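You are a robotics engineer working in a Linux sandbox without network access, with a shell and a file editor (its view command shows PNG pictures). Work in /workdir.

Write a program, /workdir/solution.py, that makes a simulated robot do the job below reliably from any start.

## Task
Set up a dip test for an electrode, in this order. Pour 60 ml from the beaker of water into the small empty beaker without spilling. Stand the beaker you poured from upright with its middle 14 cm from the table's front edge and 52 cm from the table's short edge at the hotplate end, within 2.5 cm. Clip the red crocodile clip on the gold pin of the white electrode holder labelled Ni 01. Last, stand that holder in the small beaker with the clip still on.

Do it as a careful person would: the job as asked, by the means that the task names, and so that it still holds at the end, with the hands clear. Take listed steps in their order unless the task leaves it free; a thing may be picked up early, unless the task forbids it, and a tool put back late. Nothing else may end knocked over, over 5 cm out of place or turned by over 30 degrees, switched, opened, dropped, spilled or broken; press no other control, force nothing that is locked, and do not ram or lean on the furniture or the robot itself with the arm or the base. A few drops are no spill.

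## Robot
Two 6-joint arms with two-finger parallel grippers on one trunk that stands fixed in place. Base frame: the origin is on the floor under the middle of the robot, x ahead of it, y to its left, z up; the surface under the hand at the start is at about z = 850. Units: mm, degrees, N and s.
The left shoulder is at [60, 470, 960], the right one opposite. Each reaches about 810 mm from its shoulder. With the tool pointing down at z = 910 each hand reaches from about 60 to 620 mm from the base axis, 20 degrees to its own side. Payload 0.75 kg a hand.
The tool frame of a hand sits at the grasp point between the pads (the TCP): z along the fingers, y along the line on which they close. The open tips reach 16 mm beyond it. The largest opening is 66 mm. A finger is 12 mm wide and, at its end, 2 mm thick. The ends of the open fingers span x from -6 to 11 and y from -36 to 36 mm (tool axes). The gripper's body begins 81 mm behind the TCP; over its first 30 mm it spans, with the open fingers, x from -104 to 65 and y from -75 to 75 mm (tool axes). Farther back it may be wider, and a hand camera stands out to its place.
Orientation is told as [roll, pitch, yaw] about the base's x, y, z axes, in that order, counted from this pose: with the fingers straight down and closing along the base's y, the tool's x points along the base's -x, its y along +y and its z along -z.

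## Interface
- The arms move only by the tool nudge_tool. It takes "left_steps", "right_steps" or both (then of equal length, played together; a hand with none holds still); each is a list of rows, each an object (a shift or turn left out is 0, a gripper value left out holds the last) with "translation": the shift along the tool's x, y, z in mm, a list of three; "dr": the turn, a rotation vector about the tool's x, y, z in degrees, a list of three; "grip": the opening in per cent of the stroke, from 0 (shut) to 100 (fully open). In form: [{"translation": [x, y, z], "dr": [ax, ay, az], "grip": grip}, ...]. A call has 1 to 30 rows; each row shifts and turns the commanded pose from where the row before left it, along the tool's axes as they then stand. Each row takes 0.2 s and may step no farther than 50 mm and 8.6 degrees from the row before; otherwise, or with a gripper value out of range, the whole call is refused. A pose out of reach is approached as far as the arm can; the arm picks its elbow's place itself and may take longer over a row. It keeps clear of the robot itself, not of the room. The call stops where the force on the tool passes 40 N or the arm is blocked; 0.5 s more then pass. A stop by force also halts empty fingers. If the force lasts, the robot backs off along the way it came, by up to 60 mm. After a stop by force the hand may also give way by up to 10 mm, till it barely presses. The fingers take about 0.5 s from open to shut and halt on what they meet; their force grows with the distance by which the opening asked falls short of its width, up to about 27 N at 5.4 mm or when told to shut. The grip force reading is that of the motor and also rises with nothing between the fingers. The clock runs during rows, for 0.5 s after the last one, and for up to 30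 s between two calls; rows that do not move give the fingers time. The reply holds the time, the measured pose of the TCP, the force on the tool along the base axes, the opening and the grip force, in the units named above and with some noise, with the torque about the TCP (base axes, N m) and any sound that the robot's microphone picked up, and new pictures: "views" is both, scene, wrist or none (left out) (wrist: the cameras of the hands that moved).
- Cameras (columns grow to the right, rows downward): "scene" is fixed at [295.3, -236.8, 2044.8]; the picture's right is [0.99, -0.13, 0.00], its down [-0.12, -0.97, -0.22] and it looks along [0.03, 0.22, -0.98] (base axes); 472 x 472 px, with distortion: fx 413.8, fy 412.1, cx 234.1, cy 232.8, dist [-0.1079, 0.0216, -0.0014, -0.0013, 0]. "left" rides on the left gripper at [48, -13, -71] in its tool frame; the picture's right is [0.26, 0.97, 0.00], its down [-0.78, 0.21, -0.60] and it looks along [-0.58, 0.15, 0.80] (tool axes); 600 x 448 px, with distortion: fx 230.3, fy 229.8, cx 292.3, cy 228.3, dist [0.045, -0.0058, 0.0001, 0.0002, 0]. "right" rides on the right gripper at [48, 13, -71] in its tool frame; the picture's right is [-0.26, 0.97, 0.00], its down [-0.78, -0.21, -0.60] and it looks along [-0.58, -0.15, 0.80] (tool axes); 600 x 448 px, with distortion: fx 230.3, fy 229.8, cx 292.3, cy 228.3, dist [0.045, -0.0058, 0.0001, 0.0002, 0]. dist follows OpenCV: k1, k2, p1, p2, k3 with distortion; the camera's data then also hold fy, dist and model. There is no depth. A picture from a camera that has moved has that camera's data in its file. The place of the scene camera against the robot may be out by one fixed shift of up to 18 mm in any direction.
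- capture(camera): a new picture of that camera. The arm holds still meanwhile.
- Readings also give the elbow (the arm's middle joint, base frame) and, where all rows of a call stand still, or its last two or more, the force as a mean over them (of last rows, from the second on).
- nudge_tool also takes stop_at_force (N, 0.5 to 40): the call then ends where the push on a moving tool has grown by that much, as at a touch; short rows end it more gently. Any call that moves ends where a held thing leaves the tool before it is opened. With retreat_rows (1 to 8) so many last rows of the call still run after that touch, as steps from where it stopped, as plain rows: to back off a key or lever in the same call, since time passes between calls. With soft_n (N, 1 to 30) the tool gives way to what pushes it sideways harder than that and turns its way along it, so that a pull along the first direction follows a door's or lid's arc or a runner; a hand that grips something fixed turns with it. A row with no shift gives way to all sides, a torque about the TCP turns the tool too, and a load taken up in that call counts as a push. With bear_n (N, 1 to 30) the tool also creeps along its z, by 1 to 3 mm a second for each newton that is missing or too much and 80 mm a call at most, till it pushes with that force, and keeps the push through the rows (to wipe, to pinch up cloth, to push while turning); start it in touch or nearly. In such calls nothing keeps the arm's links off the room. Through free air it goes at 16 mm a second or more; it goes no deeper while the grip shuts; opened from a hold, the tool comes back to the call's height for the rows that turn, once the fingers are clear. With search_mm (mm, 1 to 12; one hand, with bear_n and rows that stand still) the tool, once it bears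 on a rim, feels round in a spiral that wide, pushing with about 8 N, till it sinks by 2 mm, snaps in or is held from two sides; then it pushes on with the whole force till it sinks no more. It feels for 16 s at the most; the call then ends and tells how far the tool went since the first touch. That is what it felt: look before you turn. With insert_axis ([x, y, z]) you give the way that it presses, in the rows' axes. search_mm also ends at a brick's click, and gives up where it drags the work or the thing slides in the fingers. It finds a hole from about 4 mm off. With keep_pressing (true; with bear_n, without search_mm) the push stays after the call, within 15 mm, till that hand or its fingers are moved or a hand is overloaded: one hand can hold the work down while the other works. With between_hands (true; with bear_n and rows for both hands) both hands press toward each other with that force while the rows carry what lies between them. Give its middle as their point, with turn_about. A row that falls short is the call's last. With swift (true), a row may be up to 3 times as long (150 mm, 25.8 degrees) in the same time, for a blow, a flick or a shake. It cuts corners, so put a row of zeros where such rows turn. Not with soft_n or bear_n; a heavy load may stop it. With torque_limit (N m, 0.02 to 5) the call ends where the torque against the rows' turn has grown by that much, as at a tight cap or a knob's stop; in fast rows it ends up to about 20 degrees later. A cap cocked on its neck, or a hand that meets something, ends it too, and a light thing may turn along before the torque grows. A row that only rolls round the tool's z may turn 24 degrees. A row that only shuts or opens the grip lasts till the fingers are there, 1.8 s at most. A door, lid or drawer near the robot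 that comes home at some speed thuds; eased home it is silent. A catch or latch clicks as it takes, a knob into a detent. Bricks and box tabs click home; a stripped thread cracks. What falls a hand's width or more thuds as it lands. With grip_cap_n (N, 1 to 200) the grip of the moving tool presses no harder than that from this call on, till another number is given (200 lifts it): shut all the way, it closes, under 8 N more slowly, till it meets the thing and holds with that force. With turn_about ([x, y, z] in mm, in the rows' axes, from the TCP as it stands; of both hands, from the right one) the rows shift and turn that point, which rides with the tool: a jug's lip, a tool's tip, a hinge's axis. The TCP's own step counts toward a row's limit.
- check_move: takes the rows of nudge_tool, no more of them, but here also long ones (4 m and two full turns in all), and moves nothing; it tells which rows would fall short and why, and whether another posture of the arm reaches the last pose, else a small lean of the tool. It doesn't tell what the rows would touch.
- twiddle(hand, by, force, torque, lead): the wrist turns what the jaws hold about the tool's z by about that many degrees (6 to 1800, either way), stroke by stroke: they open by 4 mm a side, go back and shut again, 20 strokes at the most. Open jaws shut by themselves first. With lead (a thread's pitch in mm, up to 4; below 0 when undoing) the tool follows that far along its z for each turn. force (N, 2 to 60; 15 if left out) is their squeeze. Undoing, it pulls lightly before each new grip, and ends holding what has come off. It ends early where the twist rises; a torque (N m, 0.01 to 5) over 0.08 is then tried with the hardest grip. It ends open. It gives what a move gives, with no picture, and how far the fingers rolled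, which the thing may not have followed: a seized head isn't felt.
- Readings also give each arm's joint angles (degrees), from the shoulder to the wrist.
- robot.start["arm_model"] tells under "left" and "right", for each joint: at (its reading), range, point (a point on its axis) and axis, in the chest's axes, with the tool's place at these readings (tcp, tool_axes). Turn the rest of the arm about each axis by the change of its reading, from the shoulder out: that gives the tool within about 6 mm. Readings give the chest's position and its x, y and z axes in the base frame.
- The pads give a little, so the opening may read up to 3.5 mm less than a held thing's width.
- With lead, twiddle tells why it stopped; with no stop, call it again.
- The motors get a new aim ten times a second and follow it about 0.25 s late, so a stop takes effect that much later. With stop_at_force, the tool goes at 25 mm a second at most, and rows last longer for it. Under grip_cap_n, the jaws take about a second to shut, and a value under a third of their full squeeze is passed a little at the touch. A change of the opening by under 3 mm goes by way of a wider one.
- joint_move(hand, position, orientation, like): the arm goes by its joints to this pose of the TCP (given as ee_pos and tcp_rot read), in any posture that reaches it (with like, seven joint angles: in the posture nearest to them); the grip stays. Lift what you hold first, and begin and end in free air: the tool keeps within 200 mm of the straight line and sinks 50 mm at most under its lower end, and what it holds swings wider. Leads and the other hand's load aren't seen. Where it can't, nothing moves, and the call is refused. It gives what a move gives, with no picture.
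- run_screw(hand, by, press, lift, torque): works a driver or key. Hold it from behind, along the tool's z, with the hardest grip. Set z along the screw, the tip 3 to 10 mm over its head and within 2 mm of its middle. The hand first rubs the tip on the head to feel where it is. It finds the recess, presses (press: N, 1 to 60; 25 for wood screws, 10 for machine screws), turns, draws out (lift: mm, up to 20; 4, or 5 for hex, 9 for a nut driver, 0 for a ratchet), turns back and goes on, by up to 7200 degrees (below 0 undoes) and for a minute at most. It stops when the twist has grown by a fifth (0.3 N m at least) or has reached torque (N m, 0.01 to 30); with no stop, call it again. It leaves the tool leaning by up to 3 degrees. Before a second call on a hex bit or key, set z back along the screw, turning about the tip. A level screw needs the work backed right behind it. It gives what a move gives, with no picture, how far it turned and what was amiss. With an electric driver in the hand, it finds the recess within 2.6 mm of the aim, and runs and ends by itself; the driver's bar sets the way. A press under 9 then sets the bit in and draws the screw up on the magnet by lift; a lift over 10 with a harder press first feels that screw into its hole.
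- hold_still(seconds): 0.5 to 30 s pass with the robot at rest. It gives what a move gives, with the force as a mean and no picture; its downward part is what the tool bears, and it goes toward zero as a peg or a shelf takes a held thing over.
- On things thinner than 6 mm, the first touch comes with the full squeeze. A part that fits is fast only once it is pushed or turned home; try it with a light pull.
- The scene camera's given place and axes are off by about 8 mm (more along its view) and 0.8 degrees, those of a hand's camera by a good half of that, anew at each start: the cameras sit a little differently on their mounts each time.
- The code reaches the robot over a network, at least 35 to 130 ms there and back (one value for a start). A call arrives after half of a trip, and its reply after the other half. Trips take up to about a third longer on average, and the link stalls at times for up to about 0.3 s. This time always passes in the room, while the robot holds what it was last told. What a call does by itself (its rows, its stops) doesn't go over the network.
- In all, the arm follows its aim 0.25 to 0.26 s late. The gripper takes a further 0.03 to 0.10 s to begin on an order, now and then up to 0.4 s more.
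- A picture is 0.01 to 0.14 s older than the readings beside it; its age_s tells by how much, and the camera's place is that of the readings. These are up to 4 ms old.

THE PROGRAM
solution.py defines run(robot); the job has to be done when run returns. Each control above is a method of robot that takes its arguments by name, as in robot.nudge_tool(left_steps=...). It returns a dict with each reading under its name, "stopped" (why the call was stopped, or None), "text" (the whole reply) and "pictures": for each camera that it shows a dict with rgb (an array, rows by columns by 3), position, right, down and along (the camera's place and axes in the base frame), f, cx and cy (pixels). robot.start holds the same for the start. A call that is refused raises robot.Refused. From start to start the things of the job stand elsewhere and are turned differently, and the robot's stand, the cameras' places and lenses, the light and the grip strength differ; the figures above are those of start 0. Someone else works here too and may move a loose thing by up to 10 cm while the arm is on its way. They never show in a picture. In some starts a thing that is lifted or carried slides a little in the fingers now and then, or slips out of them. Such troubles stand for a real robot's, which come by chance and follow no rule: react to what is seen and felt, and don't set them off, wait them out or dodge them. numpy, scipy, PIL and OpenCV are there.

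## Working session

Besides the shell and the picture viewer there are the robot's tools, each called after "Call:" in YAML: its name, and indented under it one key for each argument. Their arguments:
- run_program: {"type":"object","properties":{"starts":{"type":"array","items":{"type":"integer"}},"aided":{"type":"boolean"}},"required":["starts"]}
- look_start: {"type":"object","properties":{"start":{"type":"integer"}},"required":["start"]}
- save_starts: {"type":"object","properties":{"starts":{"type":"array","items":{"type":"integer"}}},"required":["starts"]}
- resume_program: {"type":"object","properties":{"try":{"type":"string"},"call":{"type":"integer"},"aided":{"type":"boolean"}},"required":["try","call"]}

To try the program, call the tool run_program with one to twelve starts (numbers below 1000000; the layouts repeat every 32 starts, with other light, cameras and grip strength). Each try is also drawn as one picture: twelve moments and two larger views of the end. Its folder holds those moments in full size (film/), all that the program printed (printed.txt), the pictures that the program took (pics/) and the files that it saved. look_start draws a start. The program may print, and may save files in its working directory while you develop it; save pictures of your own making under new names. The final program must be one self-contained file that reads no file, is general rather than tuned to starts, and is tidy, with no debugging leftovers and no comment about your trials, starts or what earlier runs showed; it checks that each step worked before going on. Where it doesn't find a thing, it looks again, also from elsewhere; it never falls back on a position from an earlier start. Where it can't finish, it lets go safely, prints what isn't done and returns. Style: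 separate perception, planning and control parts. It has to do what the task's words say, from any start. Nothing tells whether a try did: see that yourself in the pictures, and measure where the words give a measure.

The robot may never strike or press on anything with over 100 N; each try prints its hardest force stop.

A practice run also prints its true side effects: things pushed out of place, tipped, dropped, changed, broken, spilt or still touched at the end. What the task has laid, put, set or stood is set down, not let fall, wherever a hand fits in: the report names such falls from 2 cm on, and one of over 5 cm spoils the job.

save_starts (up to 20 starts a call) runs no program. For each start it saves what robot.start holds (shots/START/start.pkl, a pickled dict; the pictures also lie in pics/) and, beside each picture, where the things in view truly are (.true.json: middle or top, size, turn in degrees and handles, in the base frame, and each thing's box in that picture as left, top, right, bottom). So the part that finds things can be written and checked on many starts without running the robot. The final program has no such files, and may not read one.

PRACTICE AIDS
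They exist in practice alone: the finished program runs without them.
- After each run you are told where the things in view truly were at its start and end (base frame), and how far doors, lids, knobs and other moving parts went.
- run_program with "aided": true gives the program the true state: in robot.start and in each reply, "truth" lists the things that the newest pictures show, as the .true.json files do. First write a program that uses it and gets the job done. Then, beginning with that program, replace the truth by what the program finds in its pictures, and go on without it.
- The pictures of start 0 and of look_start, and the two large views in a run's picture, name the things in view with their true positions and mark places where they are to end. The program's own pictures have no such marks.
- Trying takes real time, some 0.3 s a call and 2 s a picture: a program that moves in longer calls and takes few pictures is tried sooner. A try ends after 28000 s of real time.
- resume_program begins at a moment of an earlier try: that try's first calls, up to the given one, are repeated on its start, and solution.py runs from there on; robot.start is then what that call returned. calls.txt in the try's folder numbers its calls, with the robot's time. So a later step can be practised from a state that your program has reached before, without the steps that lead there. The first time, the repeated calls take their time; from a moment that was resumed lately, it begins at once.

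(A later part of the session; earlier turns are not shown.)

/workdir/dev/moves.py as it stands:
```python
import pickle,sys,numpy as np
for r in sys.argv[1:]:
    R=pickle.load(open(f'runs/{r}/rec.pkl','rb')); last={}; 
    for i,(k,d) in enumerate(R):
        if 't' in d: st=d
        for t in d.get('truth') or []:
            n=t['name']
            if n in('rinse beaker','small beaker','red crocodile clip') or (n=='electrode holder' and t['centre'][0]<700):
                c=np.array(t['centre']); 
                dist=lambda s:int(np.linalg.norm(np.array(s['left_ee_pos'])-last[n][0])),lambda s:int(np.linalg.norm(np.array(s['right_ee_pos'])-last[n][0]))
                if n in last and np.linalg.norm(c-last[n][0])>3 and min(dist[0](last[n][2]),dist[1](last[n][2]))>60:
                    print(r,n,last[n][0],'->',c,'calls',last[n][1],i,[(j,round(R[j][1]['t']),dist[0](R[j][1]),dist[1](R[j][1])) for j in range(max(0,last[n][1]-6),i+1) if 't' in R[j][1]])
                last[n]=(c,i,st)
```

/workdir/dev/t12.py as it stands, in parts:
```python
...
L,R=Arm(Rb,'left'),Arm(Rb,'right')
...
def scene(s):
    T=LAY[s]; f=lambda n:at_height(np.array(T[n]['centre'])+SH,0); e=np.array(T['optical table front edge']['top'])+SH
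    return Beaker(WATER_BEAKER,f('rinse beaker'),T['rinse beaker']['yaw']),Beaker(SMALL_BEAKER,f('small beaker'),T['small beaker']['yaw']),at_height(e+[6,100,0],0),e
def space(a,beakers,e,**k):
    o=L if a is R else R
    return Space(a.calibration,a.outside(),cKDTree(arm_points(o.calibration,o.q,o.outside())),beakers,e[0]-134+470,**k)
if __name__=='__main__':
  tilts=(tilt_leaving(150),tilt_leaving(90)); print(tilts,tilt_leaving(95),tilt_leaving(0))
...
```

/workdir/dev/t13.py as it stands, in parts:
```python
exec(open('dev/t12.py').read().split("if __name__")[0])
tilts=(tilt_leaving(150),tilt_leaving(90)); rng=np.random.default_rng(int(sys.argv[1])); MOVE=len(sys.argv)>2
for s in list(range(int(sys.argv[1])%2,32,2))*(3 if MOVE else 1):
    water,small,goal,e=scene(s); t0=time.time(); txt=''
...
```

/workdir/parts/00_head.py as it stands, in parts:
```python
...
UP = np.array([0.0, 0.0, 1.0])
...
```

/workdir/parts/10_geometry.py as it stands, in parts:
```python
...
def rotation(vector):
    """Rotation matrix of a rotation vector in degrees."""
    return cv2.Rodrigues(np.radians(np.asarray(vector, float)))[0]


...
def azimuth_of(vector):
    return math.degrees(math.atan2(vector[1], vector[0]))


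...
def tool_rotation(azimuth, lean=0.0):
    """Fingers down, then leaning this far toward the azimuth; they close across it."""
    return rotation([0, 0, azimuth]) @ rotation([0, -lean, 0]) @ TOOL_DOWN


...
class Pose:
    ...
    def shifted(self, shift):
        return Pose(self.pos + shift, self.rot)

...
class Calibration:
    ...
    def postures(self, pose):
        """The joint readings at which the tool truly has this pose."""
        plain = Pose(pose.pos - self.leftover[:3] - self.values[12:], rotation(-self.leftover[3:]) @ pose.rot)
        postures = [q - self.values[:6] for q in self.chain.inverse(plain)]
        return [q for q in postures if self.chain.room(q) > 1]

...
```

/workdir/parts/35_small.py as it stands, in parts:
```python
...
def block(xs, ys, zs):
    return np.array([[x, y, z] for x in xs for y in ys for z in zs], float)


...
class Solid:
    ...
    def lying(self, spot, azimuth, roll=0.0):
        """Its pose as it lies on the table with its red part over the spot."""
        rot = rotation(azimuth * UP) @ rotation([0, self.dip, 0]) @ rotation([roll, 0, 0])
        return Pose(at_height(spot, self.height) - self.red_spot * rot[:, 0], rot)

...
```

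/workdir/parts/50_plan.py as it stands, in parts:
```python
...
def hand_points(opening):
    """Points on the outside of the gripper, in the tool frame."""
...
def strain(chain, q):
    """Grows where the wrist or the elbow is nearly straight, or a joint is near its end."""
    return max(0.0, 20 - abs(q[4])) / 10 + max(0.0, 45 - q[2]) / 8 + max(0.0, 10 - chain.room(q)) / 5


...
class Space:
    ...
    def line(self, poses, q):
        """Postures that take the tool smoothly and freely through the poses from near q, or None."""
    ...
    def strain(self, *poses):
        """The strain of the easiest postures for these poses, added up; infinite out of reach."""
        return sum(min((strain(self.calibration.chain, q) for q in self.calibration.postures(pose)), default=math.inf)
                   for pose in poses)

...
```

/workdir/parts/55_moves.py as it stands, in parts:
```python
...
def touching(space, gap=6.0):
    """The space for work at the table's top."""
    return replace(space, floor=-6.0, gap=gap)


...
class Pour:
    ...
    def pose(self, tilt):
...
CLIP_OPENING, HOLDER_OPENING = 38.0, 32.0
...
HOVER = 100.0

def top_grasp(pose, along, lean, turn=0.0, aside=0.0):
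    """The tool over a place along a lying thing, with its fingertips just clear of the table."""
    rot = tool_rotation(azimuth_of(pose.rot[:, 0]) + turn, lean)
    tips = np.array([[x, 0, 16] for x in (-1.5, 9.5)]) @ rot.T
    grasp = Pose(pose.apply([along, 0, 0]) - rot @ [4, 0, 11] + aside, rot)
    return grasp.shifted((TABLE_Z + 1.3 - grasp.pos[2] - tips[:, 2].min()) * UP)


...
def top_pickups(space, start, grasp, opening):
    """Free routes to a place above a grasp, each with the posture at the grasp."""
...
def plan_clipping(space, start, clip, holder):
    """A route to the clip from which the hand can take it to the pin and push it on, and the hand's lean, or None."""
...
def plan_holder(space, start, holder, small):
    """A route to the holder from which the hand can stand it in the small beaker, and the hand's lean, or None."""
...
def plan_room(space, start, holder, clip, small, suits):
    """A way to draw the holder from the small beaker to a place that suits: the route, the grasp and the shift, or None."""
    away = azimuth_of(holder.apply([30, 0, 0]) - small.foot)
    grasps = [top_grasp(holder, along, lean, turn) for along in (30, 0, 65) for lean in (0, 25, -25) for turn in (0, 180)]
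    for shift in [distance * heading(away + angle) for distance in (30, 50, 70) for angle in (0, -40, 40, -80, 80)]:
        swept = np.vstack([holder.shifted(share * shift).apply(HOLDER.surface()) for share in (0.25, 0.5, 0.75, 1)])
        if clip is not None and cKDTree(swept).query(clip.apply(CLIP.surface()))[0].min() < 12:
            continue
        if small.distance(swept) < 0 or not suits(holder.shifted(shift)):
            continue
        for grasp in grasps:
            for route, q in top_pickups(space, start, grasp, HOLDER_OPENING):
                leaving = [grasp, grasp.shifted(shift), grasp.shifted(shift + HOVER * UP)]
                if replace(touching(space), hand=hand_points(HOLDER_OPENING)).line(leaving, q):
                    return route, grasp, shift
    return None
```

```bash
cd /workdir && (timeout 500 python dev/t13.py 0 > /tmp/a0.txt & timeout 500 python dev/t13.py 1 > /tmp/a1.txt; wait); cat /tmp/a0.txt /tmp/a1.txt
```

```text
0 0.5s  aside -29 dir -105 stand 13 | 0.1s [ 63.5 132. ] clip 10 holder 33 
2 1.3s  aside 44 dir -45 stand 9 | 0.1s [-17.5 154. ] clip 10 holder 33 
4 0.7s  aside -44 dir -135 stand 15 | 3.9s [-35.5  71. ] clip None holder None NO ROOM [385.5  19.2 850. ]
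6 0.4s  aside -59 dir -135 stand 19 | 0.1s [62.5 57. ] clip 20 holder 33 
8 0.3s  aside -44 dir -150 stand 21 | 0.1s [62.5 69. ] clip 10 holder 33 
10 14.6s  turn 96->6 moved 75 aside 15 dir 0 stand 19 | 0.1s [-91.5 156. ] clip 30 holder 33 
12 0.3s  aside 59 dir 45 stand 19 | 0.1s [ 43.5 134. ] clip 10 holder 33 
14 0.6s  aside 59 dir -45 stand 7 | 0.1s [ 23.5 162. ] clip 10 holder 33 
16 0.6s  aside 45 dir -15 stand 15 | 0.1s [ 18.5 100. ] clip 30 holder 33 
18 0.9s  aside 29 dir 0 stand 13 | 0.1s [-18.5 164. ] clip 10 holder 33 
20 0.4s  aside -59 dir -135 stand 19 | 0.1s [57.5 64. ] clip 30 holder 33 
22 0.6s  aside -44 dir -135 stand 15 | 0.1s [ 16.5 110. ] clip 30 holder 33 
24 3.4s  turn 154->-117 moved 0 aside -29 dir -120 stand 7 | 0.1s [-26.5 171. ] clip 10 holder 33 
26 0.6s  aside -29 dir -150 stand 7 | 0.1s [-86.5 171. ] clip 20 holder 33 
28 0.5s  aside -44 dir -135 stand 15 | 0.1s [ 54.5 122. ] clip 20 holder 33 
30 0.9s  aside -59 dir -105 stand 9 | 0.1s [-50.5 115. ] clip 10 holder 33 
1 0.7s  aside -29 dir -90 stand 5 | 0.1s [  2.5 186. ] clip 30 holder 33 
3 1.7s  aside 0 dir 15 stand 19 | 0.1s [-15.5 116. ] clip 10 holder 33 
5 0.9s  aside 29 dir 15 stand 19 | 0.1s [24.5 99. ] clip 10 holder 33 
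7 0.9s  aside -14 dir -90 stand 9 | 0.1s [ 16.5 111. ] clip 10 holder 33 
9 0.9s  aside 29 dir 30 stand 15 | 0.1s [ 28.5 174. ] clip 10 holder 33 
11 9.8s  turn 115->-121 moved 132 aside -44 dir -120 stand 9 | 0.1s [  4.5 154. ] clip 10 holder 33 
13 0.7s  aside 44 dir 30 stand 23 | 0.5s [ 1.5 70. ] clip 10 holder None ('room', array([ 11.31, -27.79]), array([68.58,  0.  , 12.2 ]))
15 3.8s  turn 118->-121 moved 0 aside -44 dir -120 stand 5 | 0.1s [-48.5 170. ] clip 10 holder 33 
17 3.0s  turn 95->-121 moved 0 aside -44 dir -120 stand 13 | 0.1s [ 34.5 106. ] clip 10 holder 33 
19 1.0s  aside 45 dir -45 stand 13 | 0.1s [-37.5 108. ] clip 30 holder 33 
21 0.8s  aside -44 dir -150 stand 13 | 0.1s [-15.5 126. ] clip 10 holder 33 
23 0.2s  aside -59 dir -180 stand 15 | 0.1s [-84.5 115. ] clip 10 holder 33 
25 0.3s  aside -45 dir -150 stand 19 | 0.1s [ 64.5 113. ] clip 10 holder 33 
27 0.9s  aside 44 dir 30 stand 15 | 0.1s [  0.5 175. ] clip 10 holder 33 
29 1.1s  aside -44 dir -60 stand 7 | 0.1s [ 40.5 158. ] clip 10 holder 33 
31 0.9s  aside 44 dir 30 stand 23 | 0.1s [27.5 64. ] clip 10 holder 33 
```

```bash
cd /workdir && cat > dev/t14.py <<'E'
exec(open('dev/t12.py').read().split("if __name__")[0])
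water,small,goal,e=scene(4)
holder=HOLDER.lying(e+[66-32.5,-170,0],0); clip=CLIP.lying(e+[146-5.5,-251-1,0],90)
sp=space(R,[replace(water,foot=goal),small],e,floor=85)
print(holder.pos,clip.pos,small.foot)
for sh in ([0,-30],[20,-22],[0,-50],[-20,-40],[-30,-60],[30,-30]):
    h=holder.shifted(np.array([*sh,0.])); C=plan_clipping(sp,R.q,clip,h); H=plan_holder(sp,R.q,h,small); print(sh,C and C[1],H and H[1])
for along in (30,0,65):
  for lean in (0,25,-25):
    for turn in (0,180):
        g=top_grasp(holder,along,lean,turn); print(along,lean,turn,len(list(top_pickups(sp,R.q,g,HOLDER_OPENING))),len(R.calibration.postures(g.shifted(100*UP))))
E
python dev/t14.py; sed -i "s/for t in d.get('truth') or \[\]:/for t in (d.get('truth') or []) if isinstance(d,dict) else []:/" dev/moves.py;  python dev/moves.py $(cd runs; ls -d 01[67]*/rec.pkl | cut -d/ -f1) 2>&1 | cut -c1-400
```

```text
[421.  -51.8 857.5] [ 528.  -106.8  855.5] [385.5  19.2 850. ]
[0, -30] 20 33
[20, -22] 20 15
[0, -50] 20 33
[-20, -40] 20 33
[-30, -60] 20 33
[30, -30] 20 15
30 0 0 0 0
30 0 180 0 0
30 25 0 0 2
30 25 180 0 0
30 -25 0 0 0
30 -25 180 0 2
0 0 0 0 1
0 0 180 0 1
0 25 0 0 2
0 25 180 0 0
0 -25 0 0 0
0 -25 180 0 2
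65 0 0 0 0
65 0 180 0 0
65 25 0 0 2
65 25 180 0 0
65 -25 0 0 0
65 -25 180 0 2
017_start23 small beaker [324. -25. 886.] -> [423. -38. 886.] calls 28 29 [(23, 39, 500, 189), (25, 41, 500, 244), (27, 43, 500, 124), (29, 46, 500, 198)]
017_start31 small beaker [386.  24. 886.] -> [450.  20. 886.] calls 28 29 [(23, 39, 446, 188), (25, 40, 446, 271), (27, 43, 446, 117), (29, 47, 446, 97)]
```

```bash
cd /workdir && python - <<'E'
p='parts/55_moves.py'; s=open(p).read()
s=s.replace('''def top_grasp(pose, along, lean, turn=0.0, aside=0.0):
    """The tool over a place along a lying thing, with its fingertips just clear of the table."""
    rot = tool_rotation(azimuth_of(pose.rot[:, 0]) + turn, lean)
    tips = np.array([[x, 0, 16] for x in (-1.5, 9.5)]) @ rot.T
''','''def top_grasp(pose, along, lean, turn=0.0, aside=0.0, roll=0.0):
    """The tool over a place along a lying thing, with its fingertips just clear of the table."""
    rot = rotation(roll * pose.rot[:, 0]) @ tool_rotation(azimuth_of(pose.rot[:, 0]) + turn, lean)
    tips = block((-1.5, 9.5), (-HOLDER_OPENING / 2, HOLDER_OPENING / 2), (16,)) @ rot.T
''')
s=s.replace('''    grasps = [top_grasp(holder, along, lean, turn) for along in (30, 0, 65) for lean in (0, 25, -25) for turn in (0, 180)]
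''','''    grasps = [top_grasp(holder, along, lean, turn, roll=roll)
              for roll in (0, 12, -12) for along in (30, 0, 60) for lean in (0, 15, -15, 30, -30) for turn in (0, 180)]
    pickups = [(grasp, *pickup) for grasp in grasps if space.strain(grasp.shifted(HOVER * UP)) < math.inf
               for pickup in top_pickups(space, start, grasp, HOLDER_OPENING)]
''')
s=s.replace('''        for grasp in grasps:
            for route, q in top_pickups(space, start, grasp, HOLDER_OPENING):
                leaving = [grasp, grasp.shifted(shift), grasp.shifted(shift + HOVER * UP)]
                if replace(touching(space), hand=hand_points(HOLDER_OPENING)).line(leaving, q):
                    return route, grasp, shift
''','''        for grasp, route, q in pickups:
            leaving = [grasp, grasp.shifted(shift), grasp.shifted(shift + HOVER * UP)]
            if replace(touching(space), hand=hand_points(HOLDER_OPENING)).line(leaving, q):
                return route, grasp, shift
''')
open(p,'w').write(s)
E
sed -i 's/for s in list(range(int(sys.argv\[1\])%2,32,2))\*(3 if MOVE else 1):/for s in list(range(int(sys.argv[1])%2,32,2))*(3 if MOVE else 1) if len(sys.argv)<4 else [4,13]:/; s/MOVE=len(sys.argv)>2/MOVE=len(sys.argv)==3/' dev/t13.py; python dev/t13.py 0 x x;  (timeout 500 python dev/t13.py 0 m > /tmp/a0.txt & timeout 500 python dev/t13.py 1 m > /tmp/a1.txt; wait); cat /tmp/a0.txt /tmp/a1.txt
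```

```text
4 0.7s  aside -44 dir -135 stand 15 | 2.1s [-35.5  71. ] clip None holder None ('room', array([ 20.34, -22.05]), array([60.53,  0.  , 13.83]))
13 0.6s  aside 44 dir 30 stand 23 | 2.4s [ 1.5 70. ] clip 10 holder None ('room', array([ 11.31, -27.79]), array([63.58,  0.  , 12.03]))
6 37.8s  turn -134->-72 moved 0 turn -72->-72 moved 0 turn -72->-72 moved 0 NO POUR [560.5 109.2 850. ] [626.94 -70.49 850.  ] | 0.1s [155.94  81.31] clip 20 holder 33 
23 0.2s  aside -59 dir -150 stand 19 | 5.2s [-69.28  17.6 ] clip None holder None NO ROOM [ 351.72 -134.2   850.  ]
```

```bash
cd /workdir && python - <<'E'
import pickle
R=pickle.load(open('runs/017_start4/rec.pkl','rb'))
for k,d in R[:8]: print(k,list(d))
for k,d in R:
    if k=='capture': print(d['text']); break
E
grep -h -E "^(left|right) " runs/01[67]_*/printed.txt | cut -c1-150; cat runs/017_start4/calls.txt | tail -5; cat dev/mont.py
```

```text
start ['stopped', 'text', 't', 'left_ee_pos', 'left_tcp_rot', 'left_wrist_force', 'left_moment', 'left_grip_width', 'left_grasp_force', 'left_joint angles', 'left_elbow', 'right_ee_pos', 'right_tcp_rot', 'right_wrist_force', 'right_moment', 'right_grip_width', 'right_grasp_force', 'right_joint angles', 'right_elbow', 'chest position', 'chest axes', 'truth', 'pictures', 'arm_model']
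joint_move ['stopped', 'text', 't', 'left_ee_pos', 'left_tcp_rot', 'left_wrist_force', 'left_moment', 'left_grip_width', 'left_grasp_force', 'left_joint angles', 'left_elbow', 'right_ee_pos', 'right_tcp_rot', 'right_wrist_force', 'right_moment', 'right_grip_width', 'right_grasp_force', 'right_joint angles', 'right_elbow', 'chest position', 'chest axes', 'truth', 'pictures']
joint_move ['stopped', 'text', 't', 'left_ee_pos', 'left_tcp_rot', 'left_wrist_force', 'left_moment', 'left_grip_width', 'left_grasp_force', 'left_joint angles', 'left_elbow', 'right_ee_pos', 'right_tcp_rot', 'right_wrist_force', 'right_moment', 'right_grip_width', 'right_grasp_force', 'right_joint angles', 'right_elbow', 'chest position', 'chest axes', 'truth', 'pictures']
nudge_tool ['stopped', 'text', 't', 'left_ee_pos', 'left_tcp_rot', 'left_wrist_force', 'left_moment', 'left_grip_width', 'left_grasp_force', 'left_joint angles', 'left_elbow', 'right_ee_pos', 'right_tcp_rot', 'right_wrist_force', 'right_moment', 'right_grip_width', 'right_grasp_force', 'right_joint angles', 'right_elbow', "right joints allow a turn about the tool's z of", 'chest position', 'chest axes', 'truth', 'pictures']
nudge_tool ['stopped', 'text', 't', 'left_ee_pos', 'left_tcp_rot', 'left_wrist_force', 'left_moment', 'left_grip_width', 'left_grasp_force', 'left_joint angles', 'left_elbow', 'right_ee_pos', 'right_tcp_rot', 'right_wrist_force', 'right_moment', 'right_grip_width', 'right_grasp_force', 'right_joint angles', 'right_elbow', "left joints allow a turn about the tool's z of", 'chest position', 'chest axes', 'truth', 'pictures']
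capture ['stopped', 'text', 'taken', 'truth', 'pictures']
nudge_tool ['stopped', 'text', 't', 'left_ee_pos', 'left_tcp_rot', 'left_wrist_force', 'left_moment', 'left_grip_width', 'left_grasp_force', 'left_joint angles', 'left_elbow', 'right_ee_pos', 'right_tcp_rot', 'right_wrist_force', 'right_moment', 'right_grip_width', 'right_grasp_force', 'right_joint angles', 'right_elbow', "left joints allow a turn about the tool's z of", 'chest position', 'chest axes', 'truth', 'pictures']
capture ['stopped', 'text', 'taken', 'truth', 'pictures']
taken
left [ -0.6   0.   -0.1   1.8   1.3  -0.7  -3.4   3.9   1.2  -0.3  -0.3  -0.1  16.9 -10.3  -1.1] [111, 92, 151, 121, 159, 204]
right [ 1.2  0.3 -0.2 -4.8 -1.3 -2.6  4.8 -3.2 -0.4  0.  -0.2  0.   6.1 -5.8 -1.2] [225, 150, 154, 160, 216]
left [  1.2   0.2  -0.3  -4.   -1.9  -0.9   1.7  -2.5  -6.4  -0.2   0.2   0.    5.  -16.3  -1.1] [63, 70, 148, 133, 188, 244]
right [ 0.4  0.1 -0.  -1.6 -1.2  1.  -1.   1.5 -0.2 -0.4  0.2  0.   8.  -9.3  1. ] [184, 127, 133, 155, 208]
left [  0.4   0.2  -0.1  -1.4  -0.5  -0.9   0.5   0.7  -3.1   0.4  -0.4  -0.2  10.5 -12.9  -0.9] [245, 103, 175, 177, 285, 240]
right [ 0.1  0.1 -0.2 -0.6 -0.7  0.   4.7 -0.9 -1.3 -0.2  0.2  0.   9.4 -9.5 -0.5] [204, 187, 192, 273, 250]
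left [  0.2   0.1   0.5  -0.1  -0.5   1.2   0.2   0.4  -3.3  -0.3  -0.6  -0.   13.  -10.1  -0. ] [128, 111, 146, 155, 228, 193]
right [ -0.4  -0.   -0.5   1.4   0.1   1.5  -2.3  -4.    6.2   0.2  -0.1  -0.   10.9 -12.2  -1.6] [170, 194, 186, 251, 265]
left [ -0.2  -0.   -0.2   1.   -2.6   1.4  -2.4  -0.5  -1.4  -0.2  -0.3  -0.1   3.1 -11.1  -2. ] [295, 121, 199, 177, 216, 262]
right [ 1.2  0.2 -0.1 -5.   0.9 -0.9  6.6  1.5  0.2  0.2 -0.3 -0.  13.4 -4.4 -1.7] [311, 208, 185, 240, 259]
left [ -0.3  -0.2   0.3   0.9  -1.1   3.9  -4.5  -4.7  -0.2   0.   -0.3  -0.1  10.5 -10.5  -0.1] [87, 102, 178, 170, 226, 231]
right [  0.1   0.1  -0.3   0.3  -1.3  -0.3   5.    2.4  -7.3  -0.2  -0.7   0.    7.9 -13.6  -0.6] [198, 167, 185, 273, 256]
left [  1.1  -0.2   0.5   3.   -0.6   2.   -3.5   2.6   6.    0.1  -0.2   1.2   0.7 -22.1   1.4] [228, 80, 211, 193, 259, 285]
right [ -0.7  -0.1  -0.2   2.4  -1.3  -1.1  -0.1   0.    5.4  -0.2  -0.3  -0.    8.5 -13.5  -0.3] [222, 191, 183, 254, 259]
left [ -0.2   0.3   0.1   0.5  -1.8   2.6  -7.9   2.3   7.4  -0.1  -0.1  -0.    6.8 -11.9   1.2] [252, 135, 194, 168, 228, 271]
right [ -0.4  -0.1   0.1   1.5   0.6   2.    4.   -1.3  -0.8  -0.3  -0.4   0.   16.2 -13.6  -0.1] [221, 177, 181, 230, 247]
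left [  0.7   0.3  -0.1  -2.2  -1.2   4.    8.   -0.5  -2.7  -0.1  -0.   -0.1   7.8 -13.6   0. ] [298, 163, 186, 165, 271, 275]
right [  0.1   0.   -0.1  -0.6   0.5   2.5   0.7  -2.1  -1.8   0.1  -0.2  -0.   13.2 -10.3  -0.7] [250, 200, 171, 234, 237]
left [  0.1   0.3  -0.4   0.   -1.4  -4.4  -4.1  -0.7  10.6   0.1   0.2  -0.1   6.1 -11.    0.3] [256, 127, 179, 178, 213, 254]
right [ 0.8  0.3 -0.2 -3.5 -0.7  2.2 -1.4 -0.8  4.8 -0.  -0.3  0.   8.1 -6.4  0.3] [202, 159, 145, 180, 199]
left [-0.7  0.2  0.3  2.7 -0.4 -3.8 -3.5  0.7 -2.9 -0.2  0.1 -0.1 12.7 -8.8  1.7] [257, 132, 166, 171, 183, 227]
right [ 0.3 -0.2 -0.3 -1.4  0.6  0.3  2.3 -0.9 -1.2 -0.2  0.5  0.  13.4 -8.2 -2.1] [298, 207, 173, 228, 246]
left [  0.8   0.2  -0.4  -2.9  -1.7   1.2  -6.1   3.5  -0.2  -0.1   0.    0.    5.3 -15.9  -1.1] [283, 138, 185, 159, 220, 257]
right [ 0.2  0.2 -0.3 -2.1 -0.7  1.8  1.3 -0.3 -7.5  0.2 -0.3 -0.1  6.9 -7.1 -0. ] [213, 166, 161, 219, 229]
left [  1.   -0.1  -0.   -3.4   0.6  -2.   -6.1   1.9  -0.   -0.2   0.1  -0.   14.7 -15.4  -1.6] [262, 87, 204, 189, 221, 278]
right [ -0.4   0.   -0.    0.8   2.6   1.1  -3.    3.5   3.2   0.1   0.2  -0.1  20.6 -11.    0.2] [267, 203, 176, 243, 250]
left [-0.5 -0.1  0.1  1.8 -1.7 -0.1 -2.9 -4.3  0.3 -0.3 -0.1 -0.1  8.  -9.6 -0.4] [249, 123, 180, 174, 202, 233]
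right [  0.2   0.2  -0.   -0.6   0.5  -2.5   3.7  -2.9  -2.2   0.2  -0.7  -0.   13.8 -12.1   0.9] [282, 191, 165, 218, 236]
28 42.4 s capture
29 46.8 s nudge_tool
30 46.8 s capture
31 48.4 s nudge_tool
32 48.5 s capture
import sys,cv2,numpy as np
def mont(files,cols,out,scale=1,labels=None):
    ims=[cv2.imread(f) if isinstance(f,str) else f for f in files]
    ims=[cv2.resize(i,None,fx=scale,fy=scale,interpolation=cv2.INTER_CUBIC if scale>1 else cv2.INTER_AREA) for i in ims]
    h=max(i.shape[0] for i in ims); w=max(i.shape[1] for i in ims)
    rows=(len(ims)+cols-1)//cols
    M=np.zeros((rows*h,cols*w,3),np.uint8)
    for k,i in enumerate(ims):
        r,c=divmod(k,cols); M[r*h:r*h+i.shape[0],c*w:c*w+i.shape[1]]=i
        if labels: cv2.putText(M,str(labels[k]),(c*w+3,r*h+14),0,0.5,(0,255,255),1)
    cv2.imwrite(out,M)
if __name__=='__main__':
    out=sys.argv[1]; cols=int(sys.argv[2]); sc=float(sys.argv[3]); fs=sys.argv[4:]
    mont(fs,cols,out,sc,[f.split('/')[-1] if 'runs' in f else f for f in fs])
```

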